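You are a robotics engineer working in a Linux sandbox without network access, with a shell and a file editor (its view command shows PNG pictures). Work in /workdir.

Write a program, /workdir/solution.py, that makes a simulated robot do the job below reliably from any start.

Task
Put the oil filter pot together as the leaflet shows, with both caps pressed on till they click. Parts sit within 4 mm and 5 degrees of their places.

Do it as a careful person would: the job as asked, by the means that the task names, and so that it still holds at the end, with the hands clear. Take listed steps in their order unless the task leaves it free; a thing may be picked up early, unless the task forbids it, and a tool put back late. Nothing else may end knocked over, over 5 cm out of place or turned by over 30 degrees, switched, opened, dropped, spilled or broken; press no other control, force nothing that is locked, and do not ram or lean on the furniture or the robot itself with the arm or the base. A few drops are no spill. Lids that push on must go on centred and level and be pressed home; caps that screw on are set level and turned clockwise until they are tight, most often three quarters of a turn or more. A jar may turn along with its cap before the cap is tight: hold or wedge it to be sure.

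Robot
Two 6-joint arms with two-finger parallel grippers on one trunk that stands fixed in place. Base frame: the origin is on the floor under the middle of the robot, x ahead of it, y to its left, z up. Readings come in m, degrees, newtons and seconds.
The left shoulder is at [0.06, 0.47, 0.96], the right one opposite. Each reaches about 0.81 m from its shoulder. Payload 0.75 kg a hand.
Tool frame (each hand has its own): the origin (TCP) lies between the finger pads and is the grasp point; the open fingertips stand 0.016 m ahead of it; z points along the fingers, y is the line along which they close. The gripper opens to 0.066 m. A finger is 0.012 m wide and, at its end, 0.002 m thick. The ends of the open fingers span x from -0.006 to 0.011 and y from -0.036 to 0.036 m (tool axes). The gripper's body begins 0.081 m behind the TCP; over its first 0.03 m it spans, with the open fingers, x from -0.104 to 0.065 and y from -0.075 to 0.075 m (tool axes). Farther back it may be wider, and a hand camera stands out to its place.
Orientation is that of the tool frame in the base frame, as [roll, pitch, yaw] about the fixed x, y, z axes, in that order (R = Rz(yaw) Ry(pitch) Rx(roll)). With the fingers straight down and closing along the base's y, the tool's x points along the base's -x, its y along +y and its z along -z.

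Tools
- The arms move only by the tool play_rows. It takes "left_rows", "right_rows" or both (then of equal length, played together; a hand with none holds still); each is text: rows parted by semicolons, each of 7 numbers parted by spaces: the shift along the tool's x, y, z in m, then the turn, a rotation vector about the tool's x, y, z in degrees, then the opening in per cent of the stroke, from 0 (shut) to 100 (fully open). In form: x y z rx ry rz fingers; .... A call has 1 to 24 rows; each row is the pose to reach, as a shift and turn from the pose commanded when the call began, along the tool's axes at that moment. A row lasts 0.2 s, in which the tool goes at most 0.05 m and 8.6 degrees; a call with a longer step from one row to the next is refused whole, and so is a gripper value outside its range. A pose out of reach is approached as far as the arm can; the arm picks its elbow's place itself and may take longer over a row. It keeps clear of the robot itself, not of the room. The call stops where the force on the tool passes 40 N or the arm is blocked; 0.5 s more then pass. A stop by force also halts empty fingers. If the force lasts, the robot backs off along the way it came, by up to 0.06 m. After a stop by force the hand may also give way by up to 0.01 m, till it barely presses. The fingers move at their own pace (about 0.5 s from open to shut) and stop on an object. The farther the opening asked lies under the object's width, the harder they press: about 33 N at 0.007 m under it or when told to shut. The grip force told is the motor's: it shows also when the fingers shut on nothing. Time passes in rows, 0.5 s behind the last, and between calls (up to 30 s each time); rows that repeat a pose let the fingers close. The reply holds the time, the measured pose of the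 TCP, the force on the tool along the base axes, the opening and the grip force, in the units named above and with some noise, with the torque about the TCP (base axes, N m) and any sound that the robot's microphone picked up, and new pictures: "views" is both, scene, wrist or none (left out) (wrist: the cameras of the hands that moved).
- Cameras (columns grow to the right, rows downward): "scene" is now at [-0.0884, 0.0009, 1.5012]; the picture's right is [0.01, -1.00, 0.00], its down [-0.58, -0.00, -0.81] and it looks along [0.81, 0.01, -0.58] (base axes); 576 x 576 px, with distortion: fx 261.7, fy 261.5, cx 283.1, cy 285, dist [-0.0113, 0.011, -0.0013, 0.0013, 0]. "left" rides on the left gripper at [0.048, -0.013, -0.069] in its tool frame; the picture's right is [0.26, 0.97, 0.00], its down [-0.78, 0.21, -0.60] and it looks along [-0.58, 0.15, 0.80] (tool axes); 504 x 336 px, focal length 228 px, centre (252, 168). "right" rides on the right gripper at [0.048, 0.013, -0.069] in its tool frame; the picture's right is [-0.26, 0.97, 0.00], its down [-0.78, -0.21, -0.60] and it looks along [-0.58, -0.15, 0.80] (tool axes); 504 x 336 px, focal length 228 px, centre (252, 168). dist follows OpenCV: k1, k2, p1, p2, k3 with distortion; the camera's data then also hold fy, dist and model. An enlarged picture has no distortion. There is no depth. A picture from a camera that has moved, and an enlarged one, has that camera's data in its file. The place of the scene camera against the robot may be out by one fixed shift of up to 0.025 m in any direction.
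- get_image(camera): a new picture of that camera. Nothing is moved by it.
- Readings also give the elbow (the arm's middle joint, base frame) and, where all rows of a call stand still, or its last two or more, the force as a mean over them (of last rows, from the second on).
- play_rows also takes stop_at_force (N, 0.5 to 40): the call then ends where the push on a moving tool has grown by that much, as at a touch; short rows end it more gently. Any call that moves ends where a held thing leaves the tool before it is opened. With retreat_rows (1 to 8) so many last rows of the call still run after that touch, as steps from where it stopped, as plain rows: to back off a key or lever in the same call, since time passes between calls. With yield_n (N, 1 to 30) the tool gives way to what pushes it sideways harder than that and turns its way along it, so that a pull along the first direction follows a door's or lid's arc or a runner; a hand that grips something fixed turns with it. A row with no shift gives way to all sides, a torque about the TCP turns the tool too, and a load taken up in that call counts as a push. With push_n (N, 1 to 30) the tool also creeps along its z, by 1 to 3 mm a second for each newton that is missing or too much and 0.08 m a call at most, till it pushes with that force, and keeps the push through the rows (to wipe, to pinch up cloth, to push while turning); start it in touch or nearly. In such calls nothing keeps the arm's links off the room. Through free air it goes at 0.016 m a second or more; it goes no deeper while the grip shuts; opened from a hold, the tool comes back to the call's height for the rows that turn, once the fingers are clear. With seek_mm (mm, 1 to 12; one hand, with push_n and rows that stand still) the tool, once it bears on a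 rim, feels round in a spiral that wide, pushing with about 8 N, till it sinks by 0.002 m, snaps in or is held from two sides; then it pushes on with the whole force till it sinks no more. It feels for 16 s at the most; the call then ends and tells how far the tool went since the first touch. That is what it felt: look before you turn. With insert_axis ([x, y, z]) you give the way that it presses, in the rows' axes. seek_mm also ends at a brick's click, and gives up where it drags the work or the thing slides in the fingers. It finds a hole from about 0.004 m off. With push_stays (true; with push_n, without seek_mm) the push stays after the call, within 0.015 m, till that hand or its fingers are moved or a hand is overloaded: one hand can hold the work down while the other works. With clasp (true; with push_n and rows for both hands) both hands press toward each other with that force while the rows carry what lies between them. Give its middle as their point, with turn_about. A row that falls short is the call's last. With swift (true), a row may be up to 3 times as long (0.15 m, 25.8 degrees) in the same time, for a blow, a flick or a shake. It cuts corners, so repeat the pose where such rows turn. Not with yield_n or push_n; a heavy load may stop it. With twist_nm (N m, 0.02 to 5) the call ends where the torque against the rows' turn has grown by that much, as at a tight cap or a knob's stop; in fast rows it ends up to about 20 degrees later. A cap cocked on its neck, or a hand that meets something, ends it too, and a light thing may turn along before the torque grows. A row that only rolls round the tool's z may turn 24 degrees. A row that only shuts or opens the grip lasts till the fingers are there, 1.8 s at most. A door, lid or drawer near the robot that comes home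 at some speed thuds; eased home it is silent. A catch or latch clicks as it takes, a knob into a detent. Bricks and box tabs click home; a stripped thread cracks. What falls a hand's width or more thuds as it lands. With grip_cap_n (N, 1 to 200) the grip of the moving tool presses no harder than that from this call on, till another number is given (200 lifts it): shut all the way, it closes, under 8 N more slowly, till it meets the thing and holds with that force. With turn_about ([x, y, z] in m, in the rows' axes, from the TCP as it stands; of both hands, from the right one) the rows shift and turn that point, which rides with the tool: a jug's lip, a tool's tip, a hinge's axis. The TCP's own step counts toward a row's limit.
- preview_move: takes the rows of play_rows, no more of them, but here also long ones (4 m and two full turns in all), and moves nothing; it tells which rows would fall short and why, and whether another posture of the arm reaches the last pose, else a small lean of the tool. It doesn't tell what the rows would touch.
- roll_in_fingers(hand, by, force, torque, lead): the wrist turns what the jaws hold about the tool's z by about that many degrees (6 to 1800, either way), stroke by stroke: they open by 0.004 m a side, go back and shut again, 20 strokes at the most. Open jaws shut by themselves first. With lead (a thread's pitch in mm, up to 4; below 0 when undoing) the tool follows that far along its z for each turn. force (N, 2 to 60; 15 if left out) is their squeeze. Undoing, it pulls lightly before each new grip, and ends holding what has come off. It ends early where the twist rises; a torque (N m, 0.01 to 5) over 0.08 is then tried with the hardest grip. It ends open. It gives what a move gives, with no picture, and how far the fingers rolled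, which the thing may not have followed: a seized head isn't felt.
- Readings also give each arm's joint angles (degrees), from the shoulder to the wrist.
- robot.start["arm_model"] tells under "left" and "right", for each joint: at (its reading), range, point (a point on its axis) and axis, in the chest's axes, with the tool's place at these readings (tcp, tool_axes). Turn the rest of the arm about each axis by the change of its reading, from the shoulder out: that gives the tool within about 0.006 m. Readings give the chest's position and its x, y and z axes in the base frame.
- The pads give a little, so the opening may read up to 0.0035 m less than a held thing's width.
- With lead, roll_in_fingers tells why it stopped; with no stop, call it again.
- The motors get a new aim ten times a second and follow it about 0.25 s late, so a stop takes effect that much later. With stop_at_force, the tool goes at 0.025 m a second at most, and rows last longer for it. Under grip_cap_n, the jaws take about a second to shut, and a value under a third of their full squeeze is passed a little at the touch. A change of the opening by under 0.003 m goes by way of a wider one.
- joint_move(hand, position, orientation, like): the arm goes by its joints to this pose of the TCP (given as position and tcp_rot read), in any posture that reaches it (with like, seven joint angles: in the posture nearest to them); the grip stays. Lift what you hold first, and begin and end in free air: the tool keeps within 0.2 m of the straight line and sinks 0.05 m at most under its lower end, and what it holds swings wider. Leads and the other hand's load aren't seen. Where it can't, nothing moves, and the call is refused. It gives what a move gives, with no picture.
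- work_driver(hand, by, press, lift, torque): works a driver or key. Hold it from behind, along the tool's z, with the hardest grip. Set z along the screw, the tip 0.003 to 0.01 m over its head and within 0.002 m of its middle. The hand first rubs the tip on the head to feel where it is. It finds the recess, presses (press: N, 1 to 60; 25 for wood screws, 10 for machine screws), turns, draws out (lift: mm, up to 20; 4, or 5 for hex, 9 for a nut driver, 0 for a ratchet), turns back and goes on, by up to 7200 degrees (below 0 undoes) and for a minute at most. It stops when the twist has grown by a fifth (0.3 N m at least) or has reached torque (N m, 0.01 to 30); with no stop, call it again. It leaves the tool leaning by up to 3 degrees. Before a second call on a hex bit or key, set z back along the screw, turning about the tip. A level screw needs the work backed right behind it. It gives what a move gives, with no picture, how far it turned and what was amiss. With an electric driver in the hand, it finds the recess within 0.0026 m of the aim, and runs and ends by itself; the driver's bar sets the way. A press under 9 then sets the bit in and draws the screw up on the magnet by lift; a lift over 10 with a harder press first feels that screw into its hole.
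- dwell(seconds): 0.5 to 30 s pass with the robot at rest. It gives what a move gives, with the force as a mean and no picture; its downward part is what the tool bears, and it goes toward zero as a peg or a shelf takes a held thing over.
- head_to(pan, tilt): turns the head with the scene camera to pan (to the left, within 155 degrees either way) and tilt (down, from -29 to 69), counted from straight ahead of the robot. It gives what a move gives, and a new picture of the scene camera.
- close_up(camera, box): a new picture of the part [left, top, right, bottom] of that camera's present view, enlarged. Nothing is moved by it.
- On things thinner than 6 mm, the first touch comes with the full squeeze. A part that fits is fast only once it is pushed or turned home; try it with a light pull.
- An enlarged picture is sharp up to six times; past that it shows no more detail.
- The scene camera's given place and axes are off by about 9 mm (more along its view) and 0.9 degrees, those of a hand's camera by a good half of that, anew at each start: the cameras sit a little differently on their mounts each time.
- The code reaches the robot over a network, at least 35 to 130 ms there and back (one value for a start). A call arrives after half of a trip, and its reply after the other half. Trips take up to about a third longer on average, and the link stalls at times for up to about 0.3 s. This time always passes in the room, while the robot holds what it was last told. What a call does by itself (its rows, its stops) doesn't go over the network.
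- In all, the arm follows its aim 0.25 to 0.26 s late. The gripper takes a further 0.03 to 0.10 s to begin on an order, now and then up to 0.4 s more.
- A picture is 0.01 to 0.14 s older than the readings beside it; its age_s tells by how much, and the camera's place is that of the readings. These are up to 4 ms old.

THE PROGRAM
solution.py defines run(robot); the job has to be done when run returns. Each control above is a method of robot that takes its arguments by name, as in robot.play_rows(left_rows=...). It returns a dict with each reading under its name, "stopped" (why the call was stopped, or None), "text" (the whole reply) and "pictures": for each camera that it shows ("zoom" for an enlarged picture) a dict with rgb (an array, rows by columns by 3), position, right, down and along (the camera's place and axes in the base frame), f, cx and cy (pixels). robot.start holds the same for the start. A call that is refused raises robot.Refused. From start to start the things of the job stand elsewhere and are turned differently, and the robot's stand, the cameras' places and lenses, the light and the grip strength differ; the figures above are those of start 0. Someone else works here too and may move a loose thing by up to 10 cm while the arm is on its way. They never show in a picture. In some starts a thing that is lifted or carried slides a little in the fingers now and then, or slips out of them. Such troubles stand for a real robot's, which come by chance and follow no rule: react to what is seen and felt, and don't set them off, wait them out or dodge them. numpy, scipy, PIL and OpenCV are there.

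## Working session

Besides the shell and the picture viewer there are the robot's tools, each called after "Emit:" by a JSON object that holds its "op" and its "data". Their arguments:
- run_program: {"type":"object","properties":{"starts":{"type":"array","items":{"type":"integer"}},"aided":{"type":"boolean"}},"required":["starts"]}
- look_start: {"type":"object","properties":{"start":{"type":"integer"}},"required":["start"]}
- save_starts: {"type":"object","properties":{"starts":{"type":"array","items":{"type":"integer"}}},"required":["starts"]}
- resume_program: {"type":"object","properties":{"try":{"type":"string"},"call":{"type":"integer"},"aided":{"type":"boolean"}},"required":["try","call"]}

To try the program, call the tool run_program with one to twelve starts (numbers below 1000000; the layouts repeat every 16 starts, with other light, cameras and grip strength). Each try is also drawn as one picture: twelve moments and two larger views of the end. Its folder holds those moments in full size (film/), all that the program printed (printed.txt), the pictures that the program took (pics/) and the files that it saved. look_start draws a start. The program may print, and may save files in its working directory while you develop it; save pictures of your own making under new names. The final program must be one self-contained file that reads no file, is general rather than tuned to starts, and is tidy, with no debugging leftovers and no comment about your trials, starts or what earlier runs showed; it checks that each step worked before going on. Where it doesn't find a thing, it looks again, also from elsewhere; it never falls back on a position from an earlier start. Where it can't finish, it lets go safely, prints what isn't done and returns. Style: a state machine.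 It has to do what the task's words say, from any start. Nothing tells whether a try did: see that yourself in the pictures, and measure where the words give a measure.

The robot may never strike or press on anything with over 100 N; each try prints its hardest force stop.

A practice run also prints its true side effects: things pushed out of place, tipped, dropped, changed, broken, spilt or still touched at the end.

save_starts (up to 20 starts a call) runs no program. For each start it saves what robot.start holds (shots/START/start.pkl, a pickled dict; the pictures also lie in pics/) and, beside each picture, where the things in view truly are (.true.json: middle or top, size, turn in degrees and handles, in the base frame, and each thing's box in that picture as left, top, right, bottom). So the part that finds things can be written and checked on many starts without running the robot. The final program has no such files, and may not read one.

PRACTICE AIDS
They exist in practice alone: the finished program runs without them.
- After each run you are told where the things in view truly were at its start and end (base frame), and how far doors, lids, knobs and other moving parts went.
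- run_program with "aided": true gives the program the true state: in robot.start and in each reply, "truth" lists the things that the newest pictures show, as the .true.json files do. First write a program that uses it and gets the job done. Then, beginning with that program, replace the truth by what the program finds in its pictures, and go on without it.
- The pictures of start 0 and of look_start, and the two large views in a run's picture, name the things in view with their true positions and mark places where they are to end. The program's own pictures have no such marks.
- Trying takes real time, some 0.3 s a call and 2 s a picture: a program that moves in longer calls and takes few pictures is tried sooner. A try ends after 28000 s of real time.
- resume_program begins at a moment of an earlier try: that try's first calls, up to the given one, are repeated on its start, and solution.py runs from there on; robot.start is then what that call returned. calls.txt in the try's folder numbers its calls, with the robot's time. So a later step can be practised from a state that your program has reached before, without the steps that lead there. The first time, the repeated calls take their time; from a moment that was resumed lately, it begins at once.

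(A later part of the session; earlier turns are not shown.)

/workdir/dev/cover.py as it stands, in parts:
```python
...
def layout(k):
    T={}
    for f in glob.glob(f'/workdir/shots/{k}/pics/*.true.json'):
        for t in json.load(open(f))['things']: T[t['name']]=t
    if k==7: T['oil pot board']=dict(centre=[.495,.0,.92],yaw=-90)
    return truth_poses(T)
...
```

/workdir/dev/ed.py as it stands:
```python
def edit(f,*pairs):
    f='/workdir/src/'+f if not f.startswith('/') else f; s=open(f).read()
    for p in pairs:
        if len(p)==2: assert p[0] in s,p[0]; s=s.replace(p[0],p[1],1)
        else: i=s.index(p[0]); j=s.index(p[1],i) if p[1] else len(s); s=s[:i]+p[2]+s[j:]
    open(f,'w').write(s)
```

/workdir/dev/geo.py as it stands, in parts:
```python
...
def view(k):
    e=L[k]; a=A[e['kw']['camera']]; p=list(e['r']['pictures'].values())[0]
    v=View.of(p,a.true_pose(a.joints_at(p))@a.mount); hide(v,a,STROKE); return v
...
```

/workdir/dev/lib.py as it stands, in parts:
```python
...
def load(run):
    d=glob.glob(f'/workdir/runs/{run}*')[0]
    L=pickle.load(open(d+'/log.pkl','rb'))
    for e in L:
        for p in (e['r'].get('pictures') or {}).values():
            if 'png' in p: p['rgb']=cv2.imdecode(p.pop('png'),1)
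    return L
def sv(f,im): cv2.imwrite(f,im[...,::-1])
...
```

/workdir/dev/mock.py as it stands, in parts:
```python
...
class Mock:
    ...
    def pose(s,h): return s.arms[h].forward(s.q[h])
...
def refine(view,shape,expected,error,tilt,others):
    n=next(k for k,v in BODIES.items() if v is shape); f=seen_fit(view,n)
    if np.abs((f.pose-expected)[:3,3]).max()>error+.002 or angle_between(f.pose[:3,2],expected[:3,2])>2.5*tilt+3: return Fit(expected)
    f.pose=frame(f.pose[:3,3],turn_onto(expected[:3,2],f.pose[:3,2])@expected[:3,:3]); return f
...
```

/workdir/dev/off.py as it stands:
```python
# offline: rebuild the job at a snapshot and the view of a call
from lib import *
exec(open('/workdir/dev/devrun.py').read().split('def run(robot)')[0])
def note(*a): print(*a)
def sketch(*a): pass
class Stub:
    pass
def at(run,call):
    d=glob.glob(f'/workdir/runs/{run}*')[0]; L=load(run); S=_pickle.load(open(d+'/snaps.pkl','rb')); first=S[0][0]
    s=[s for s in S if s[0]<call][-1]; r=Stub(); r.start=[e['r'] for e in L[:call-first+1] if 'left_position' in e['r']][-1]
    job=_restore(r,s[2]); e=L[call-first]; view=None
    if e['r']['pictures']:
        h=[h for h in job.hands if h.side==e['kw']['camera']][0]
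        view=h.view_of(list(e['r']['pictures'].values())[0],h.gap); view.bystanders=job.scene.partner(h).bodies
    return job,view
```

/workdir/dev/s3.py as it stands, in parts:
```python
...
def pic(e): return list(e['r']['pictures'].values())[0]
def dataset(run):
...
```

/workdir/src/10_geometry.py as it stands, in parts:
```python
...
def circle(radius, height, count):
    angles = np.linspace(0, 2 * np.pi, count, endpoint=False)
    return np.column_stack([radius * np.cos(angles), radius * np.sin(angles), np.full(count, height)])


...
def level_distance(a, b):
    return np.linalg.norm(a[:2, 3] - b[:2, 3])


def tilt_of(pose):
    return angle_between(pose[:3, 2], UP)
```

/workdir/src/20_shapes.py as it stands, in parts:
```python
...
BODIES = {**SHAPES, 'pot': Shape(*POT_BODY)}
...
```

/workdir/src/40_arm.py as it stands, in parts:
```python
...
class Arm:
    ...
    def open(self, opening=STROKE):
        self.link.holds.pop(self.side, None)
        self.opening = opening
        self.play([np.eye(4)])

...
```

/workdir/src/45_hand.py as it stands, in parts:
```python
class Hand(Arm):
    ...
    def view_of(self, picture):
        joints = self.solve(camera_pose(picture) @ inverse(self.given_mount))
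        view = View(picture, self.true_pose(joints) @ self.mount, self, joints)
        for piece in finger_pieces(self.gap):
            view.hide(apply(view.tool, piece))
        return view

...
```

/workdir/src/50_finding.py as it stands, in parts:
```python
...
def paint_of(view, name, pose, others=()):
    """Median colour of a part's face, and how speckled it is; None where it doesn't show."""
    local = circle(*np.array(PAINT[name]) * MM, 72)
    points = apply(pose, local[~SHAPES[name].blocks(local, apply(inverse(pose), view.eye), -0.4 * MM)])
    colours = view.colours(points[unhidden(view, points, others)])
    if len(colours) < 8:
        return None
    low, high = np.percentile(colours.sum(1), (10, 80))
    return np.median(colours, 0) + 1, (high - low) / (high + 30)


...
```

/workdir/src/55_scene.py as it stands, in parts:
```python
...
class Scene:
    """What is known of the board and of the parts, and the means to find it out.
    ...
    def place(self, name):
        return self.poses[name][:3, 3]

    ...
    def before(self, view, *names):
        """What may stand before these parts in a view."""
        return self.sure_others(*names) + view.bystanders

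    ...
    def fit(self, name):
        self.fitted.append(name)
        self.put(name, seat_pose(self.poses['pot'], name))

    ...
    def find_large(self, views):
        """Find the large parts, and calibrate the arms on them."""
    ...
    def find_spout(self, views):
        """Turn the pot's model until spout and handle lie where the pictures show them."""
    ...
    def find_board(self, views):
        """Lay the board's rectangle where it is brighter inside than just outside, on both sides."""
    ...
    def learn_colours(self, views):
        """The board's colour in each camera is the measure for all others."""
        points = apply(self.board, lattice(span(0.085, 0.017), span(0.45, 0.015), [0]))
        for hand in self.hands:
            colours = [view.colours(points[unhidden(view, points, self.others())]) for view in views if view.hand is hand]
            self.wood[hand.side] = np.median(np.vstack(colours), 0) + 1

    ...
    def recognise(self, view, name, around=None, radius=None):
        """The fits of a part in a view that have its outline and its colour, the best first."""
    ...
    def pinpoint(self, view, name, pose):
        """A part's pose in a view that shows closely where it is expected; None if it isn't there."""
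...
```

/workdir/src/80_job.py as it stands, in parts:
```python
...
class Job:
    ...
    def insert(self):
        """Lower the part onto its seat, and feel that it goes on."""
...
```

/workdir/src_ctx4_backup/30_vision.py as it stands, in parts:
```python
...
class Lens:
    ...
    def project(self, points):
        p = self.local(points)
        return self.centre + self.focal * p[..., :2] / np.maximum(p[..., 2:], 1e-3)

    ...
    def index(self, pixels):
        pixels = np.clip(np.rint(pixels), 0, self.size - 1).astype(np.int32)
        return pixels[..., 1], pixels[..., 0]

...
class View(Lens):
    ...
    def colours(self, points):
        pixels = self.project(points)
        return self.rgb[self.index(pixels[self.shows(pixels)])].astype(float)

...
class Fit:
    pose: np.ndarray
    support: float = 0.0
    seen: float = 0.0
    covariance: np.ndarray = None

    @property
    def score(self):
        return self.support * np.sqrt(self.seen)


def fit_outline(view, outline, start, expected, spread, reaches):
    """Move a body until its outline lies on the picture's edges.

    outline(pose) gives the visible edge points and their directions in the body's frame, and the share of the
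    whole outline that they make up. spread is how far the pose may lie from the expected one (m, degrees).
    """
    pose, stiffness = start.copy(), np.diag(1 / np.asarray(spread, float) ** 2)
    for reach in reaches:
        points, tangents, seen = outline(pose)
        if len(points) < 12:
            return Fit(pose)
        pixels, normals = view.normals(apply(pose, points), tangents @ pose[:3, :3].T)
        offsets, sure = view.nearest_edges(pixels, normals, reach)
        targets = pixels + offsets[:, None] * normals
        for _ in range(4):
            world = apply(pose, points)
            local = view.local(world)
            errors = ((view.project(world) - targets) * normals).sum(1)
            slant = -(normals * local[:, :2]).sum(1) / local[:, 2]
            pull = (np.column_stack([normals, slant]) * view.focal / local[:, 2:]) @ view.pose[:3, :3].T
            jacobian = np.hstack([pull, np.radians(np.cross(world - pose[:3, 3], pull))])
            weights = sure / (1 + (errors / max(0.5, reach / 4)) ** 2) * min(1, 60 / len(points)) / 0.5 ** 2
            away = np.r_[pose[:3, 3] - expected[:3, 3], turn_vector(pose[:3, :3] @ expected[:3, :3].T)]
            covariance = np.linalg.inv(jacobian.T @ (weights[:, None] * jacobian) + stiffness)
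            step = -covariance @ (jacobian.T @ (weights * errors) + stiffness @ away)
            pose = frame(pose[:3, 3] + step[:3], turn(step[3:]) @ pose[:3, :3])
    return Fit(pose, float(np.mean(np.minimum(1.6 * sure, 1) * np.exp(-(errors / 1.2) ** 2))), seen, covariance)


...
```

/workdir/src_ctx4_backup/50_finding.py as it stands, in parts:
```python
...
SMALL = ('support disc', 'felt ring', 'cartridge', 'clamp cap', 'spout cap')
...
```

View /tmp/b.png

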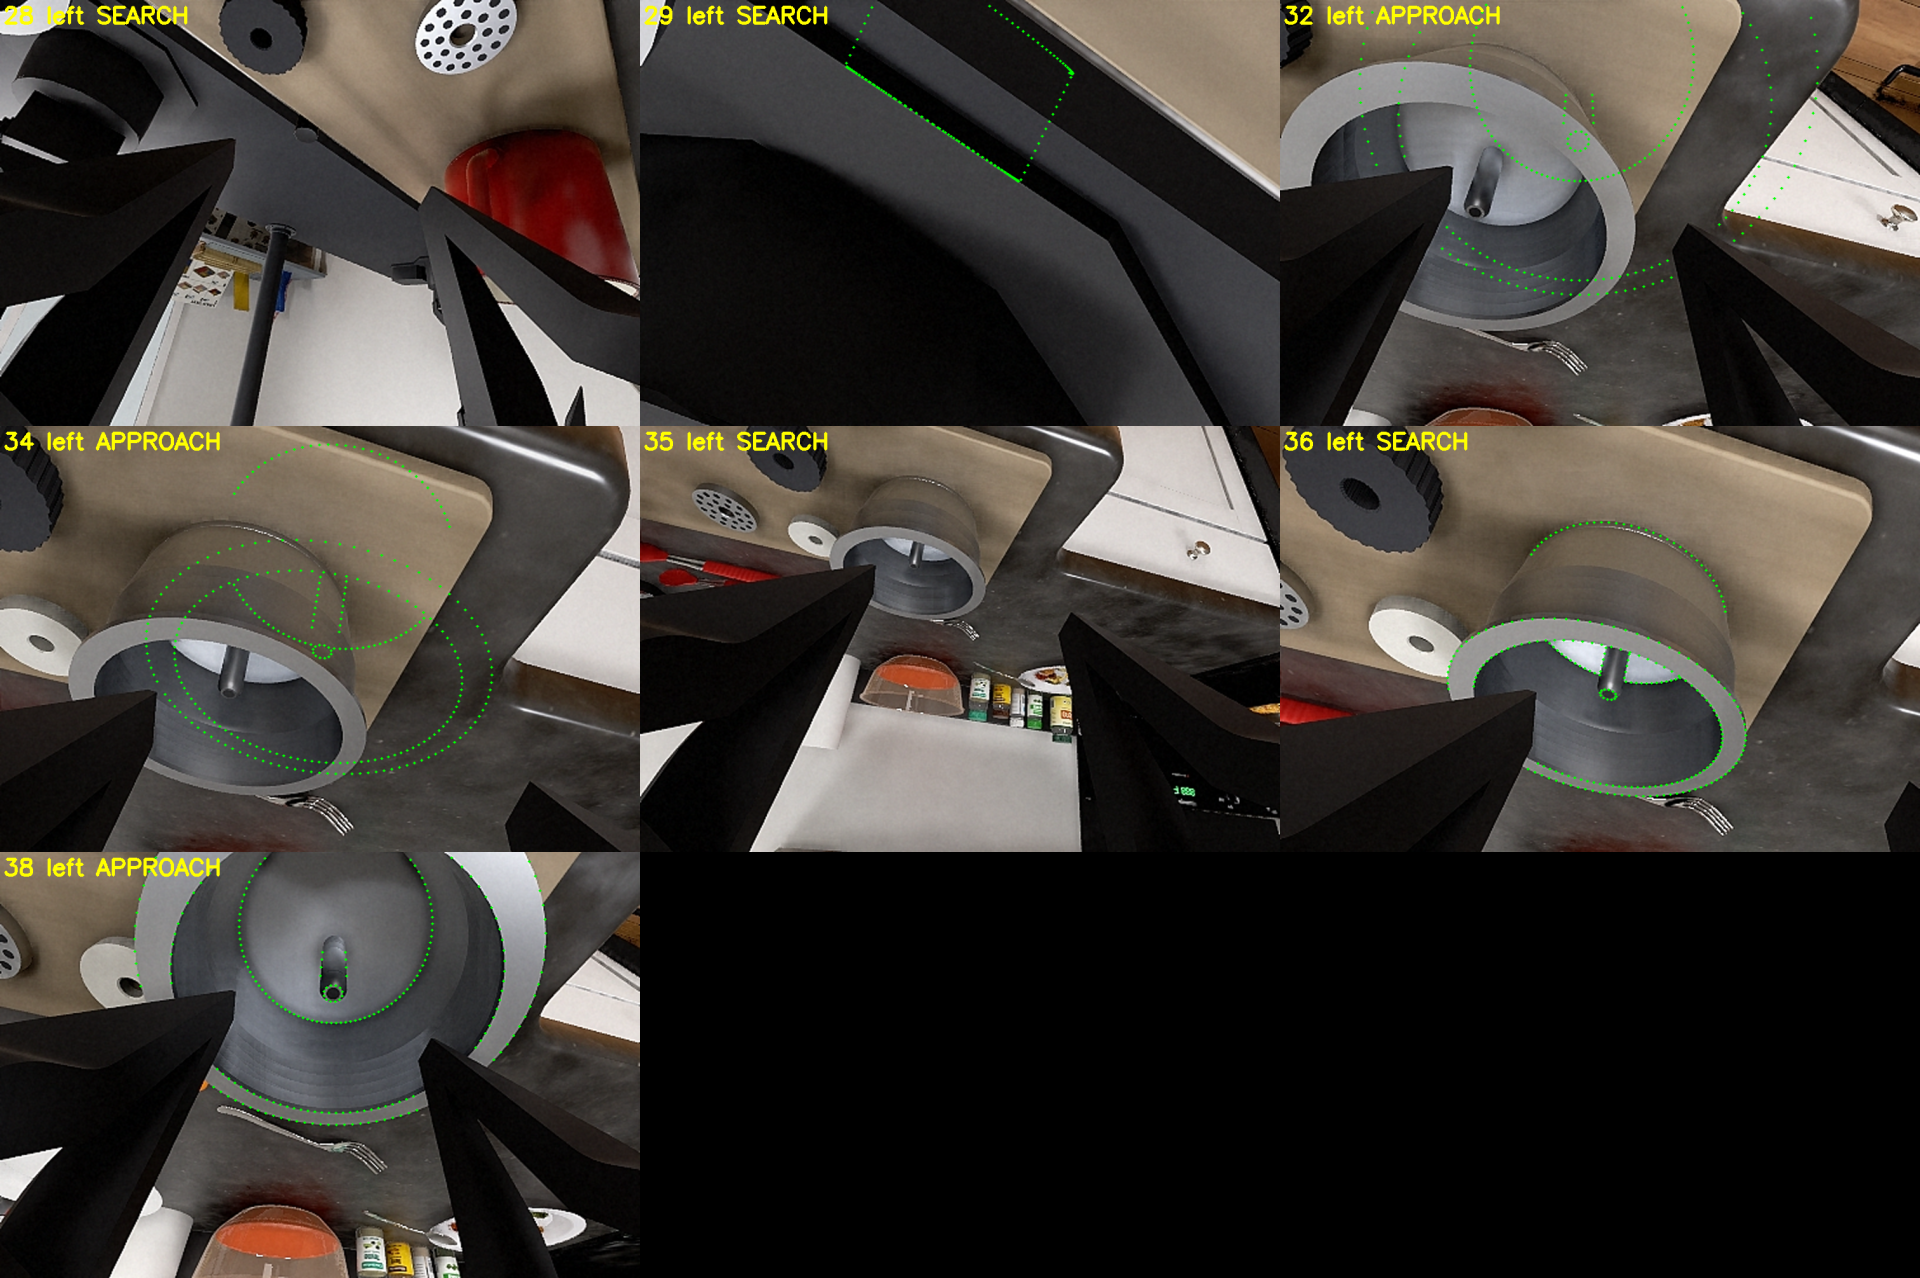

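View /tmp/a.png

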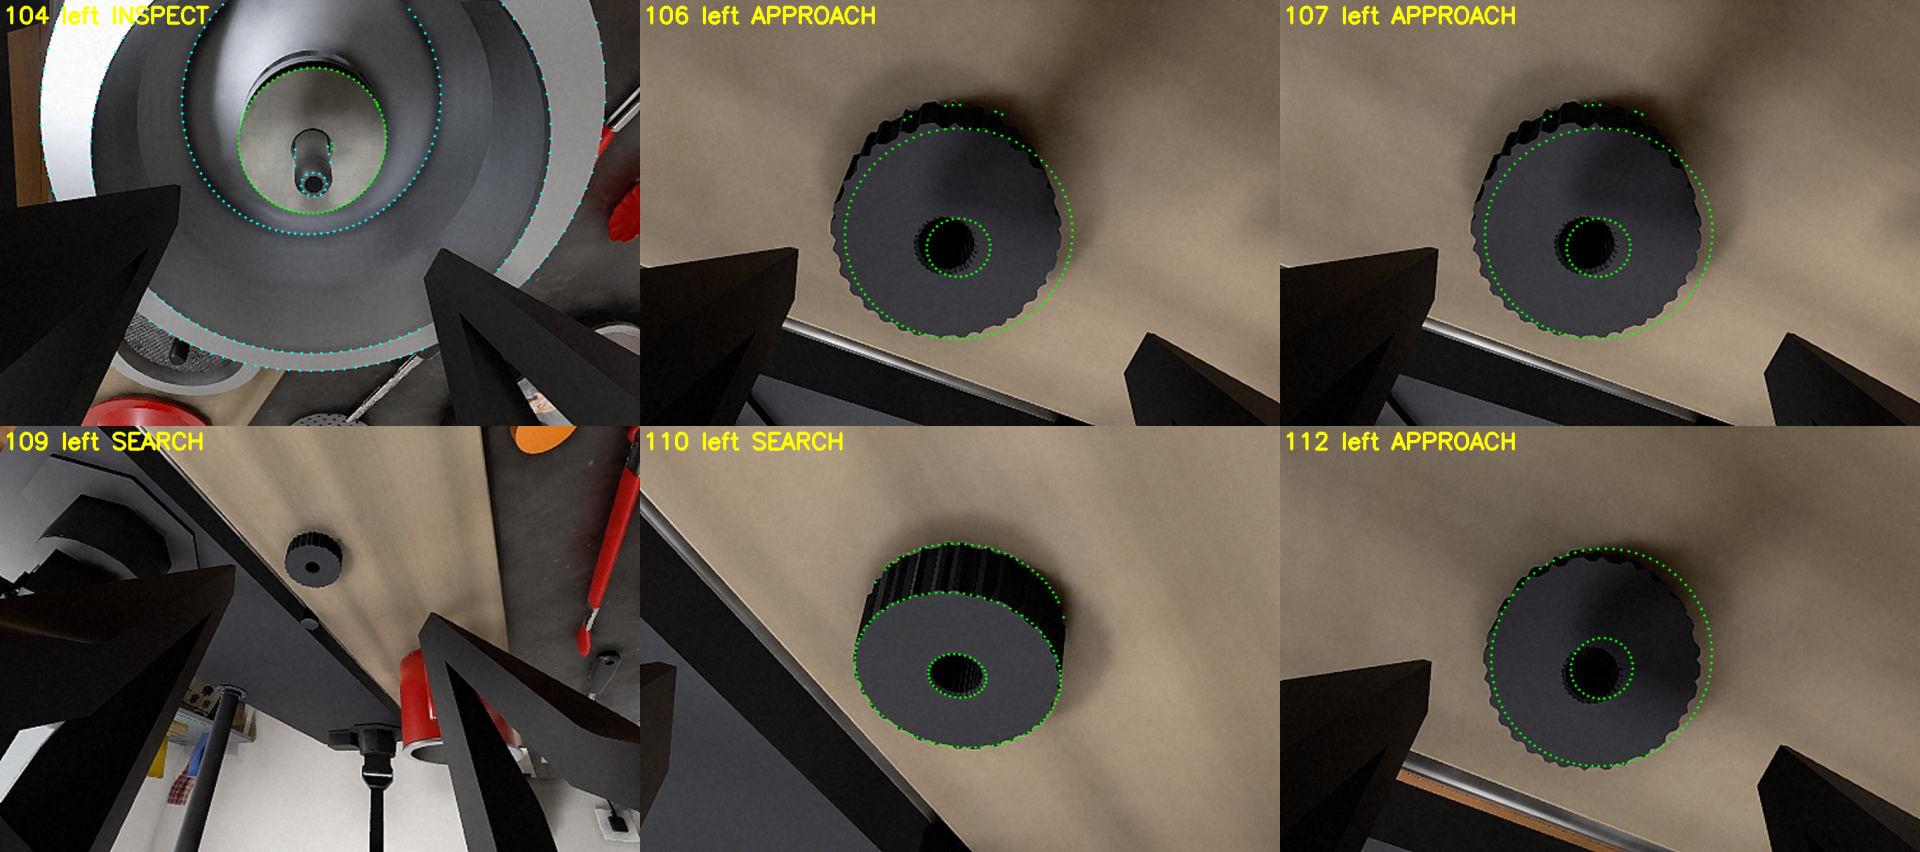

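```bash
cd /workdir/dev; export OMP_NUM_THREADS=1 OPENBLAS_NUM_THREADS=1; sed -i "s/\[0\],h.gap); view/[0]); view/" off.py; cat > /tmp/d3.py <<'E'
import sys; sys.path.insert(0,'/workdir/dev')
from off import *
for c in (106,112):
    job,v=at('017',c); S=job.scene; n='cartridge'; P=job.plan.start
    f=refine(v,BODIES[n],P,.005,1.5,S.before(v,n)); p=paint_of(v,n,f.pose,S.before(v,n)); print(c,f.support,f.seen,p,p[0]/S.wood['left'],(f.pose-P)[:3,3])
job,v=at('017',28); S=job.scene; n='spout cap'; print(S.place(n),S.board[:3,3])
old=Scene.accepts
def acc(s,view,name,fit):
    p=paint_of(view,name,fit.pose,s.before(view,name)); print('  ',fit.pose[:3,3].round(3),round(tilt_of(fit.pose)),view.project(fit.pose[:3,3]).round(),'%.2f %.2f'%(fit.support,fit.seen),p and ((p[0]/s.wood['left']).round(2),round(p[1],2))); return old(s,view,name,fit)
Scene.accepts=acc
F=S.recognise(v,n); print([f.pose[:3,3] for f in F])
job,v2=at('017',29); print(S.pinpoint(v2,n,F[0].pose))
sv('/tmp/a.png',cv2.resize((255*(v.rgb/255.)**.6).astype(np.uint8)[40:200,150:390],None,fx=5,fy=5,interpolation=cv2.INTER_CUBIC))
E
python3 /tmp/d3.py
```

```text
106 0.740067072605649 1.0 (array([55. , 56. , 59.5]), 0.36585365853658536) [0.40441176 0.47058824 0.595     ] [-0.00038117  0.0029791   0.00011641]
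112 0.7532275076600096 1.0 (array([45. , 45. , 48.5]), 0.5487152034261241) [0.33088235 0.37815126 0.485     ] [-0.00243804  0.00131049 -0.00168004]
[0.2832987  0.28721207 0.91361595] [0.38984241 0.1007937  0.926     ]
   [0.29  0.425 0.924] 38 [131.  16.] 0.42 1.00 (array([0.01, 0.03, 0.04]), 0.83)
   [0.286 0.434 0.922] 42 [120.   9.] 0.56 0.88 (array([0.51, 0.56, 0.7 ]), 0.11)
   [0.282 0.287 0.914] 2 [243.  96.] 0.54 1.00 (array([0.39, 0.44, 0.54]), 0.16)
   [0.286 0.441 0.922] 41 [112.   3.] 0.61 0.80 (array([0.51, 0.61, 0.72]), 0.11)
   [0.286 0.427 0.92 ] 33 [129.  14.] 0.48 1.00 (array([0.01, 0.01, 0.01]), 0.09)
[array([0.286369  , 0.44080985, 0.92186028]), array([0.28230937, 0.28657985, 0.91353588]), array([0.28633438, 0.43420829, 0.92183366]), array([0.28587362, 0.42745182, 0.91971838])]
   [0.29  0.428 0.92 ] 41 [368.  52.] 0.54 1.00 (array([0.01, 0.02, 0.02]), 0.19)
   [0.29  0.432 0.92 ] 40 [346.  36.] 0.60 0.88 (array([0.01, 0.02, 0.02]), 0.21)
   [0.291 0.44  0.921] 42 [296.  -4.] 0.76 0.78 (array([0.02, 0.02, 0.03]), 0.52)
   [0.293 0.449 0.922] 42 [243. -45.] 0.77 0.63 (array([0.06, 0.08, 0.09]), 0.52)
   [0.289 0.428 0.923] 33 [363.  63.] 0.35 1.00 (array([0.02, 0.03, 0.02]), 0.23)
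   [0.289 0.432 0.92 ] 40 [347.  36.] 0.59 0.89 (array([0.01, 0.02, 0.02]), 0.18)
   [0.286 0.443 0.922] 41 [275.  10.] 0.65 0.81 (array([0.49, 0.55, 0.68]), 0.04)
[[ 0.74897477  0.0080943  -0.66254908  0.28581251]
 [-0.00908119  0.99995686  0.0019506   0.44263902]
 [ 0.66253629  0.00455578  0.74901596  0.92156929]
 [ 0.          0.          0.          1.        ]]
```

View /tmp/a.png

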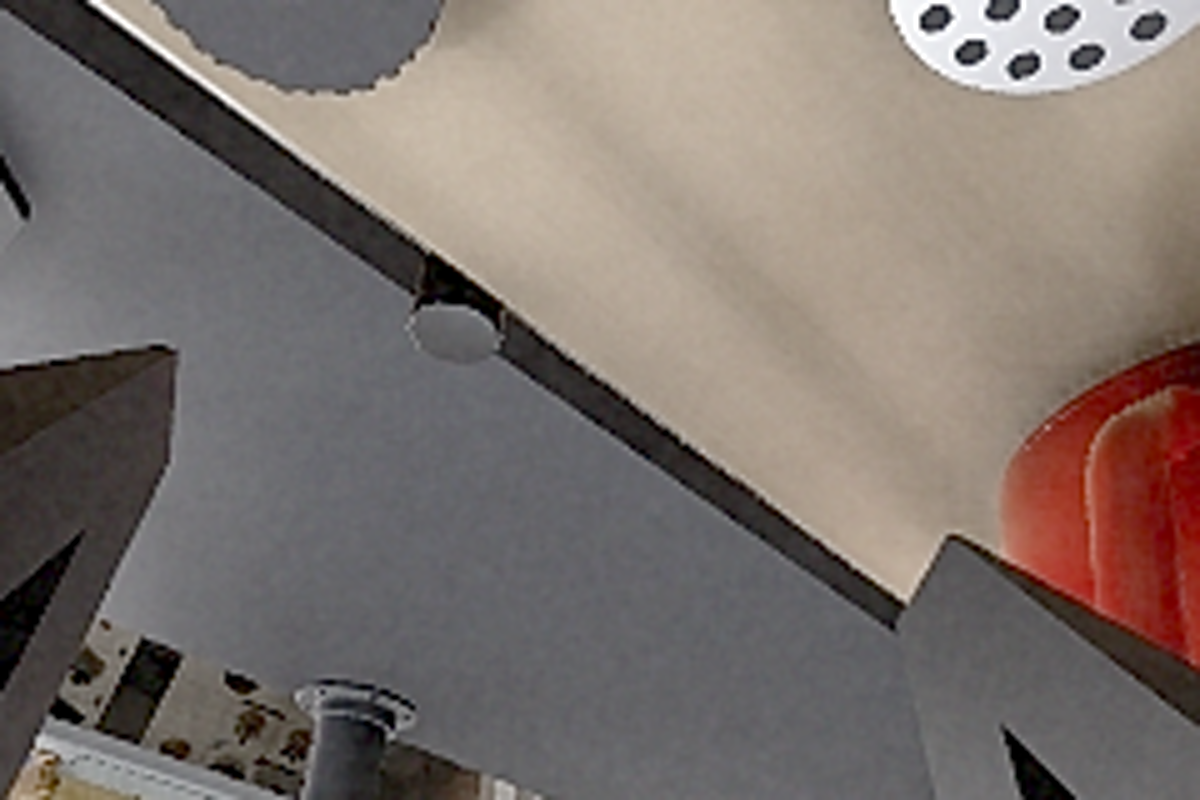

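```bash
cd /workdir/dev; cat s3.py; echo ------; cat s4.py; ls ../runs; ls /tmp/*.pkl
```

```text
from cover import *
def pic(e): return list(e['r']['pictures'].values())[0]
def dataset(run):
    L=load(run)
    class R: start=L[0]['r']
    link=Link(R); A={h:Hand(link,h) for h in ('left','right')}
    for h,a in A.items():
        for i,e in enumerate([e for e in L if e['tag']=='fingers' and e['kw'].get('camera')==h]): a.find_fingers(a.view_of(pic(e)),i>0)
    V=[A[e['kw']['camera']].view_of(pic(e)) for e in L if e['tag']=='survey' and e['name']=='get_image']
    k=int(glob.glob(f'/workdir/runs/{run}*')[0].split('start')[1])
    return A,V,layout(k%16)
if __name__=='__main__':
  for run in sys.argv[1:]:
    A,V,T=dataset(run); t0=time.time()
    S=[s for v in V for n in LARGE for s in rough_sightings(v,n)]
    print(run,time.time()-t0)
    for n in LARGE:
        print(n,[(V.index(s.view),round(s.score,2),int(np.linalg.norm(s.pose[:3,3]-T[n][:3,3])*1000)) for s in S if s.name==n])
    stands=[]
    for n in LARGE:
        g={}
        for s in sorted(S,key=lambda s:s.score):
            if s.name==n and np.linalg.norm(s.pose[:3,3]-T[n][:3,3])<.05: g[s.view]=s
        stands.append(list(g.values()))
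    t0=time.time(); P=calibrate(list(A.values()),stands); print(time.time()-t0)
    for v in V: v.pose=v.hand.true_pose(v.joints)@v.hand.mount
    for a in A.values(): print(a.errors[:6].round(1),(a.errors[6:]*1000).round(1))
    for n,p,g in zip(LARGE,P,stands):
        print(n,((p-T[n][:3,3])*1000).round(1),[(*((s.pose[:3,3]-p)*1000).round().astype(int),round(angle_between(s.pose[:3,2],UP),1)) for s in g])
------
from s3 import *
for run in sys.argv[1:]:
    A,V,T=dataset(run); t0=time.time(); S=Scene(list(A.values()))
    S.find_large(V); S.find_spout(V); S.find_board(V); S.learn_colours(V); print(run,'%.1f'%(time.time()-t0)); t0=time.time()
    print(' ',[(n,((S.place(n)-T[n][:3,3])*1000).round()[:2]) for n in LARGE])
    for n in SMALL:
        S.find_small(V,n); ok=n in S.poses; print('  ',n,ok and (((S.place(n)-T[n][:3,3])*1000).round(),round(tilt_of(S.poses[n])),round(tilt_of(T[n]))))
    print('%.1f'%(time.time()-t0))
002_start1
003_start0
004_start11
005_start3
006_start11
007_start0
008_start0
008_start10
008_start13
008_start9
009_start11
010_start14
011_start14
011_start3
012_start3
013_start11
014_start11
015_start11
016_start11
017_start11
/tmp/g2.pkl
/tmp/geo.pkl
```

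```bash
cd /workdir/dev; export OMP_NUM_THREADS=1 OPENBLAS_NUM_THREADS=1; python3 - <<'E'
from ed import edit
edit('30_vision.py',("    covariance: np.ndarray = None\n","    covariance: np.ndarray = None\n    least: float = 0.0\n"),
("    return Fit(pose, float(np.mean(np.minimum(1.6 * sure, 1) * np.exp(-(errors / 1.2) ** 2))), seen, covariance)\n",
"""    borne = np.minimum(1.6 * sure, 1) * np.exp(-(errors / 1.2) ** 2)
    facing = (normals @ circle(1, 0, 24)[:12, :2].T) ** 4 + 1e-3
    return Fit(pose, borne.mean(), seen, covariance, (borne @ facing / facing.sum(0)).min())
"""))
edit('50_finding.py',("    low, high = np.percentile(colours.sum(1), (10, 80))\n    return np.median(colours, 0) + 1, (high - low) / (high + 30)\n",
"""    light = colours.sum(1)
    return np.median(colours, 0) + 1, np.percentile(np.abs(light[2:] - light[:-2]), 80) / (np.percentile(light, 80) + 30)
"""))
E
cat > s6.py <<'E'
from s3 import *
import off
def sets(run):
    if run.startswith('008'):
        A,V,T=dataset(run); S=Scene(list(A.values())); S.find_large(V); S.find_spout(V); S.find_board(V); S.learn_colours(V); return S,V,T
    L=load(run); idx=[i for i,e in enumerate(L) if e['tag']=='SURVEY' and e['name']=='get_image']
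    job,_=off.at(run,idx[-1]+1); S=job.scene; H={h.side:h for h in job.hands}; V=[]
    for i in idx:
        h=H[L[i]['kw']['camera']]; job.link.readings=L[i-1]['r']; V.append(h.view_of(pic(L[i])))
    for n in SMALL: S.poses.pop(n,None)
    S.lost=set(); return S,V,layout(int(glob.glob(f'/workdir/runs/{run}*')[0].split('start')[1])%16)
if __name__=='__main__':
  R=[]
  for run in sys.argv[1:]:
    S,V,T=sets(run)
    def acc(s,view,name,fit):
        if fit.support>.35 and fit.seen>.4:
            p=paint_of(view,name,fit.pose,s.before(view,name)); near=[n for n in SMALL if level_distance(T[n],fit.pose)<.018]
            if p: R.append((run,name,near[0] if near else None,fit.support,fit.least,fit.seen,p[0]/s.wood[view.hand.side],p[1],np.linalg.norm(fit.pose[:3,3]-view.eye),V.index(view),fit.pose))
        return False
    Scene.accepts=acc
    for n in SMALL:
        for v in V: S.recognise(v,n)
  pickle.dump(R,open('/tmp/R_%s.pkl'%sys.argv[1],'wb'))
E
(python3 s6.py 008_start0 008_start9 017 & python3 s6.py 008_start10 008_start13; wait); cat > s7.py <<'E'
from lib import *
R=sum([pickle.load(open(f,'rb')) for f in glob.glob('/tmp/R_*.pkl')],[])
pc=lambda x:np.percentile(x,(0,10,50,90,100)).round(2) if len(x) else None
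for n in SMALL:
    best={}
    for r in R:
        if r[1]==n and r[2]==n and r[3]>best.get((r[0],r[9]),[0]*4)[3]: best[r[0],r[9]]=r
    t=list(best.values()); f=[r for r in R if r[1]==n and r[2]!=n and r[3]>.45]
    print(n,len(t),len(f)); 
    for nm,g in(('true',t),('false',f)): print('  ',nm,'sup',pc([r[3] for r in g]),'least',pc([r[4] for r in g]),'speckle',pc([r[7] for r in g]),'green',pc([r[6][1] for r in g]))
    print('   true',[(round(r[3],2),round(r[4],2),round(r[7],2)) for r in t])
    print('   false',[(r[2] and r[2][:4],round(r[3],2),round(r[4],2),round(r[7],2),round(r[6][1],2)) for r in sorted(f,key=lambda r:-r[4]) if r[2] is None][:12])
E
python3 s7.py
```

```text
support disc 20 54
   true sup [0.55 0.64 0.78 0.87 0.92] least [0.42 0.46 0.72 0.85 0.89] speckle [0.42 0.55 0.74 0.88 0.92] green [0.66 0.7  0.82 1.25 1.44]
   false sup [0.46 0.52 0.72 0.85 0.94] least [0.02 0.44 0.63 0.82 0.93] speckle [0.01 0.01 0.03 0.06 0.26] green [0.35 0.47 1.26 1.75 1.87]
   true [(0.75, 0.71, 0.66), (0.68, 0.45, 0.56), (0.86, 0.82, 0.67), (0.82, 0.77, 0.72), (0.83, 0.74, 0.74), (0.6, 0.46, 0.65), (0.55, 0.42, 0.49), (0.78, 0.68, 0.74), (0.78, 0.74, 0.72), (0.76, 0.71, 0.81), (0.83, 0.79, 0.82), (0.87, 0.84, 0.92), (0.86, 0.8, 0.87), (0.65, 0.55, 0.42), (0.75, 0.71, 0.7), (0.77, 0.7, 0.78), (0.75, 0.61, 0.75), (0.83, 0.8, 0.87), (0.92, 0.89, 0.84), (0.9, 0.88, 0.9)]
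   false [(None, 0.46, 0.43, 0.1, 0.98), (None, 0.82, 0.03, 0.03, 0.62), (None, 0.89, 0.02, 0.26, 0.66)]
felt ring 19 46
   true sup [0.62 0.68 0.79 0.88 0.94] least [0.53 0.59 0.72 0.84 0.93] speckle [0.01 0.01 0.02 0.03 0.04] green [1.22 1.37 1.64 1.85 1.89]
   false sup [0.46 0.52 0.72 0.84 0.92] least [0.02 0.43 0.63 0.8  0.89] speckle [0.01 0.02 0.05 0.14 0.35] green [0.35 0.45 0.88 1.58 2.09]
   true [(0.8, 0.77, 0.01), (0.82, 0.79, 0.01), (0.74, 0.69, 0.01), (0.68, 0.59, 0.01), (0.74, 0.72, 0.02), (0.7, 0.58, 0.01), (0.81, 0.75, 0.01), (0.78, 0.75, 0.01), (0.83, 0.77, 0.01), (0.86, 0.84, 0.02), (0.87, 0.85, 0.01), (0.72, 0.69, 0.02), (0.77, 0.69, 0.03), (0.81, 0.71, 0.02), (0.62, 0.53, 0.04), (0.65, 0.59, 0.04), (0.79, 0.71, 0.02), (0.88, 0.84, 0.02), (0.94, 0.93, 0.02)]
   false [(None, 0.49, 0.31, 0.09, 1.09), (None, 0.82, 0.03, 0.01, 0.6), (None, 0.81, 0.02, 0.35, 0.63)]
cartridge 19 50
   true sup [0.59 0.64 0.76 0.86 0.91] least [0.5  0.56 0.66 0.77 0.85] speckle [0.02 0.03 0.03 0.05 0.06] green [0.36 0.42 0.5  0.54 0.56]
   false sup [0.47 0.5  0.67 0.81 0.91] least [0.35 0.41 0.63 0.77 0.9 ] speckle [0.01 0.01 0.02 0.1  0.24] green [0.91 1.03 1.48 1.84 2.07]
   true [(0.63, 0.57, 0.03), (0.59, 0.5, 0.04), (0.66, 0.56, 0.03), (0.72, 0.63, 0.03), (0.81, 0.71, 0.03), (0.77, 0.64, 0.03), (0.79, 0.71, 0.04), (0.76, 0.66, 0.04), (0.76, 0.68, 0.05), (0.66, 0.56, 0.03), (0.79, 0.68, 0.02), (0.79, 0.72, 0.03), (0.91, 0.85, 0.03), (0.69, 0.57, 0.03), (0.66, 0.61, 0.06), (0.65, 0.6, 0.06), (0.85, 0.75, 0.05), (0.8, 0.75, 0.05), (0.89, 0.84, 0.05)]
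   false [(None, 0.68, 0.65, 0.02, 1.48), (None, 0.67, 0.64, 0.01, 1.85), (None, 0.62, 0.56, 0.01, 1.56), (None, 0.53, 0.46, 0.04, 1.46), (None, 0.5, 0.44, 0.02, 1.27), (None, 0.67, 0.42, 0.22, 1.26), (None, 0.48, 0.42, 0.02, 1.01), (None, 0.48, 0.41, 0.04, 1.37), (None, 0.52, 0.35, 0.11, 1.03)]
clamp cap 18 45
   true sup [0.63 0.69 0.84 0.94 0.98] least [0.53 0.59 0.77 0.87 0.97] speckle [0.01 0.01 0.01 0.02 0.02] green [1.   1.01 1.14 1.38 1.46]
   false sup [0.45 0.46 0.58 0.63 0.71] least [0.   0.01 0.02 0.44 0.51] speckle [0.01 0.01 0.03 0.3  0.59] green [0.05 0.4  0.64 1.57 1.96]
   true [(0.83, 0.76, 0.01), (0.83, 0.76, 0.01), (0.94, 0.85, 0.01), (0.78, 0.74, 0.02), (0.65, 0.58, 0.02), (0.71, 0.62, 0.02), (0.63, 0.53, 0.02), (0.73, 0.63, 0.02), (0.77, 0.61, 0.02), (0.85, 0.81, 0.01), (0.95, 0.93, 0.01), (0.9, 0.84, 0.01), (0.79, 0.6, 0.01), (0.87, 0.82, 0.01), (0.88, 0.77, 0.01), (0.86, 0.78, 0.02), (0.9, 0.79, 0.02), (0.98, 0.97, 0.02)]
   false [(None, 0.62, 0.51, 0.02, 1.07), (None, 0.51, 0.46, 0.08, 1.54), (None, 0.64, 0.45, 0.17, 0.34), (None, 0.63, 0.41, 0.01, 0.4), (None, 0.46, 0.36, 0.41, 1.34), (None, 0.45, 0.36, 0.04, 1.62), (None, 0.45, 0.36, 0.11, 0.34), (None, 0.56, 0.34, 0.07, 1.57), (None, 0.6, 0.33, 0.03, 0.62), (None, 0.46, 0.33, 0.03, 0.87), (None, 0.46, 0.32, 0.59, 1.11), (None, 0.48, 0.27, 0.06, 0.05)]
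spout cap 15 52
   true sup [0.42 0.51 0.61 0.83 0.91] least [0.27 0.32 0.45 0.76 0.85] speckle [0.02 0.03 0.04 0.06 0.07] green [0.22 0.27 0.38 0.72 0.79]
   false sup [0.45 0.48 0.53 0.62 0.76] least [0.   0.   0.01 0.41 0.56] speckle [0.   0.01 0.04 0.19 0.56] green [0.2  0.32 0.64 1.82 1.89]
   true [(0.55, 0.46, 0.07), (0.91, 0.85, 0.04), (0.8, 0.77, 0.05), (0.62, 0.3, 0.03), (0.8, 0.64, 0.03), (0.72, 0.56, 0.03), (0.59, 0.27, 0.05), (0.57, 0.43, 0.06), (0.5, 0.44, 0.05), (0.42, 0.39, 0.03), (0.56, 0.45, 0.02), (0.61, 0.35, 0.04), (0.69, 0.45, 0.04), (0.85, 0.73, 0.04), (0.53, 0.37, 0.04)]
   false [(None, 0.59, 0.56, 0.05, 0.32), (None, 0.62, 0.55, 0.03, 1.84), (None, 0.61, 0.47, 0.16, 1.09), (None, 0.51, 0.41, 0.15, 0.83), (None, 0.52, 0.4, 0.18, 0.66), (None, 0.48, 0.37, 0.25, 0.39), (None, 0.53, 0.35, 0.25, 1.07), (None, 0.47, 0.33, 0.3, 0.2), (None, 0.46, 0.32, 0.19, 0.67), (None, 0.5, 0.27, 0.13, 0.28), (None, 0.51, 0.27, 0.15, 0.28), (None, 0.5, 0.27, 0.15, 0.28)]
```

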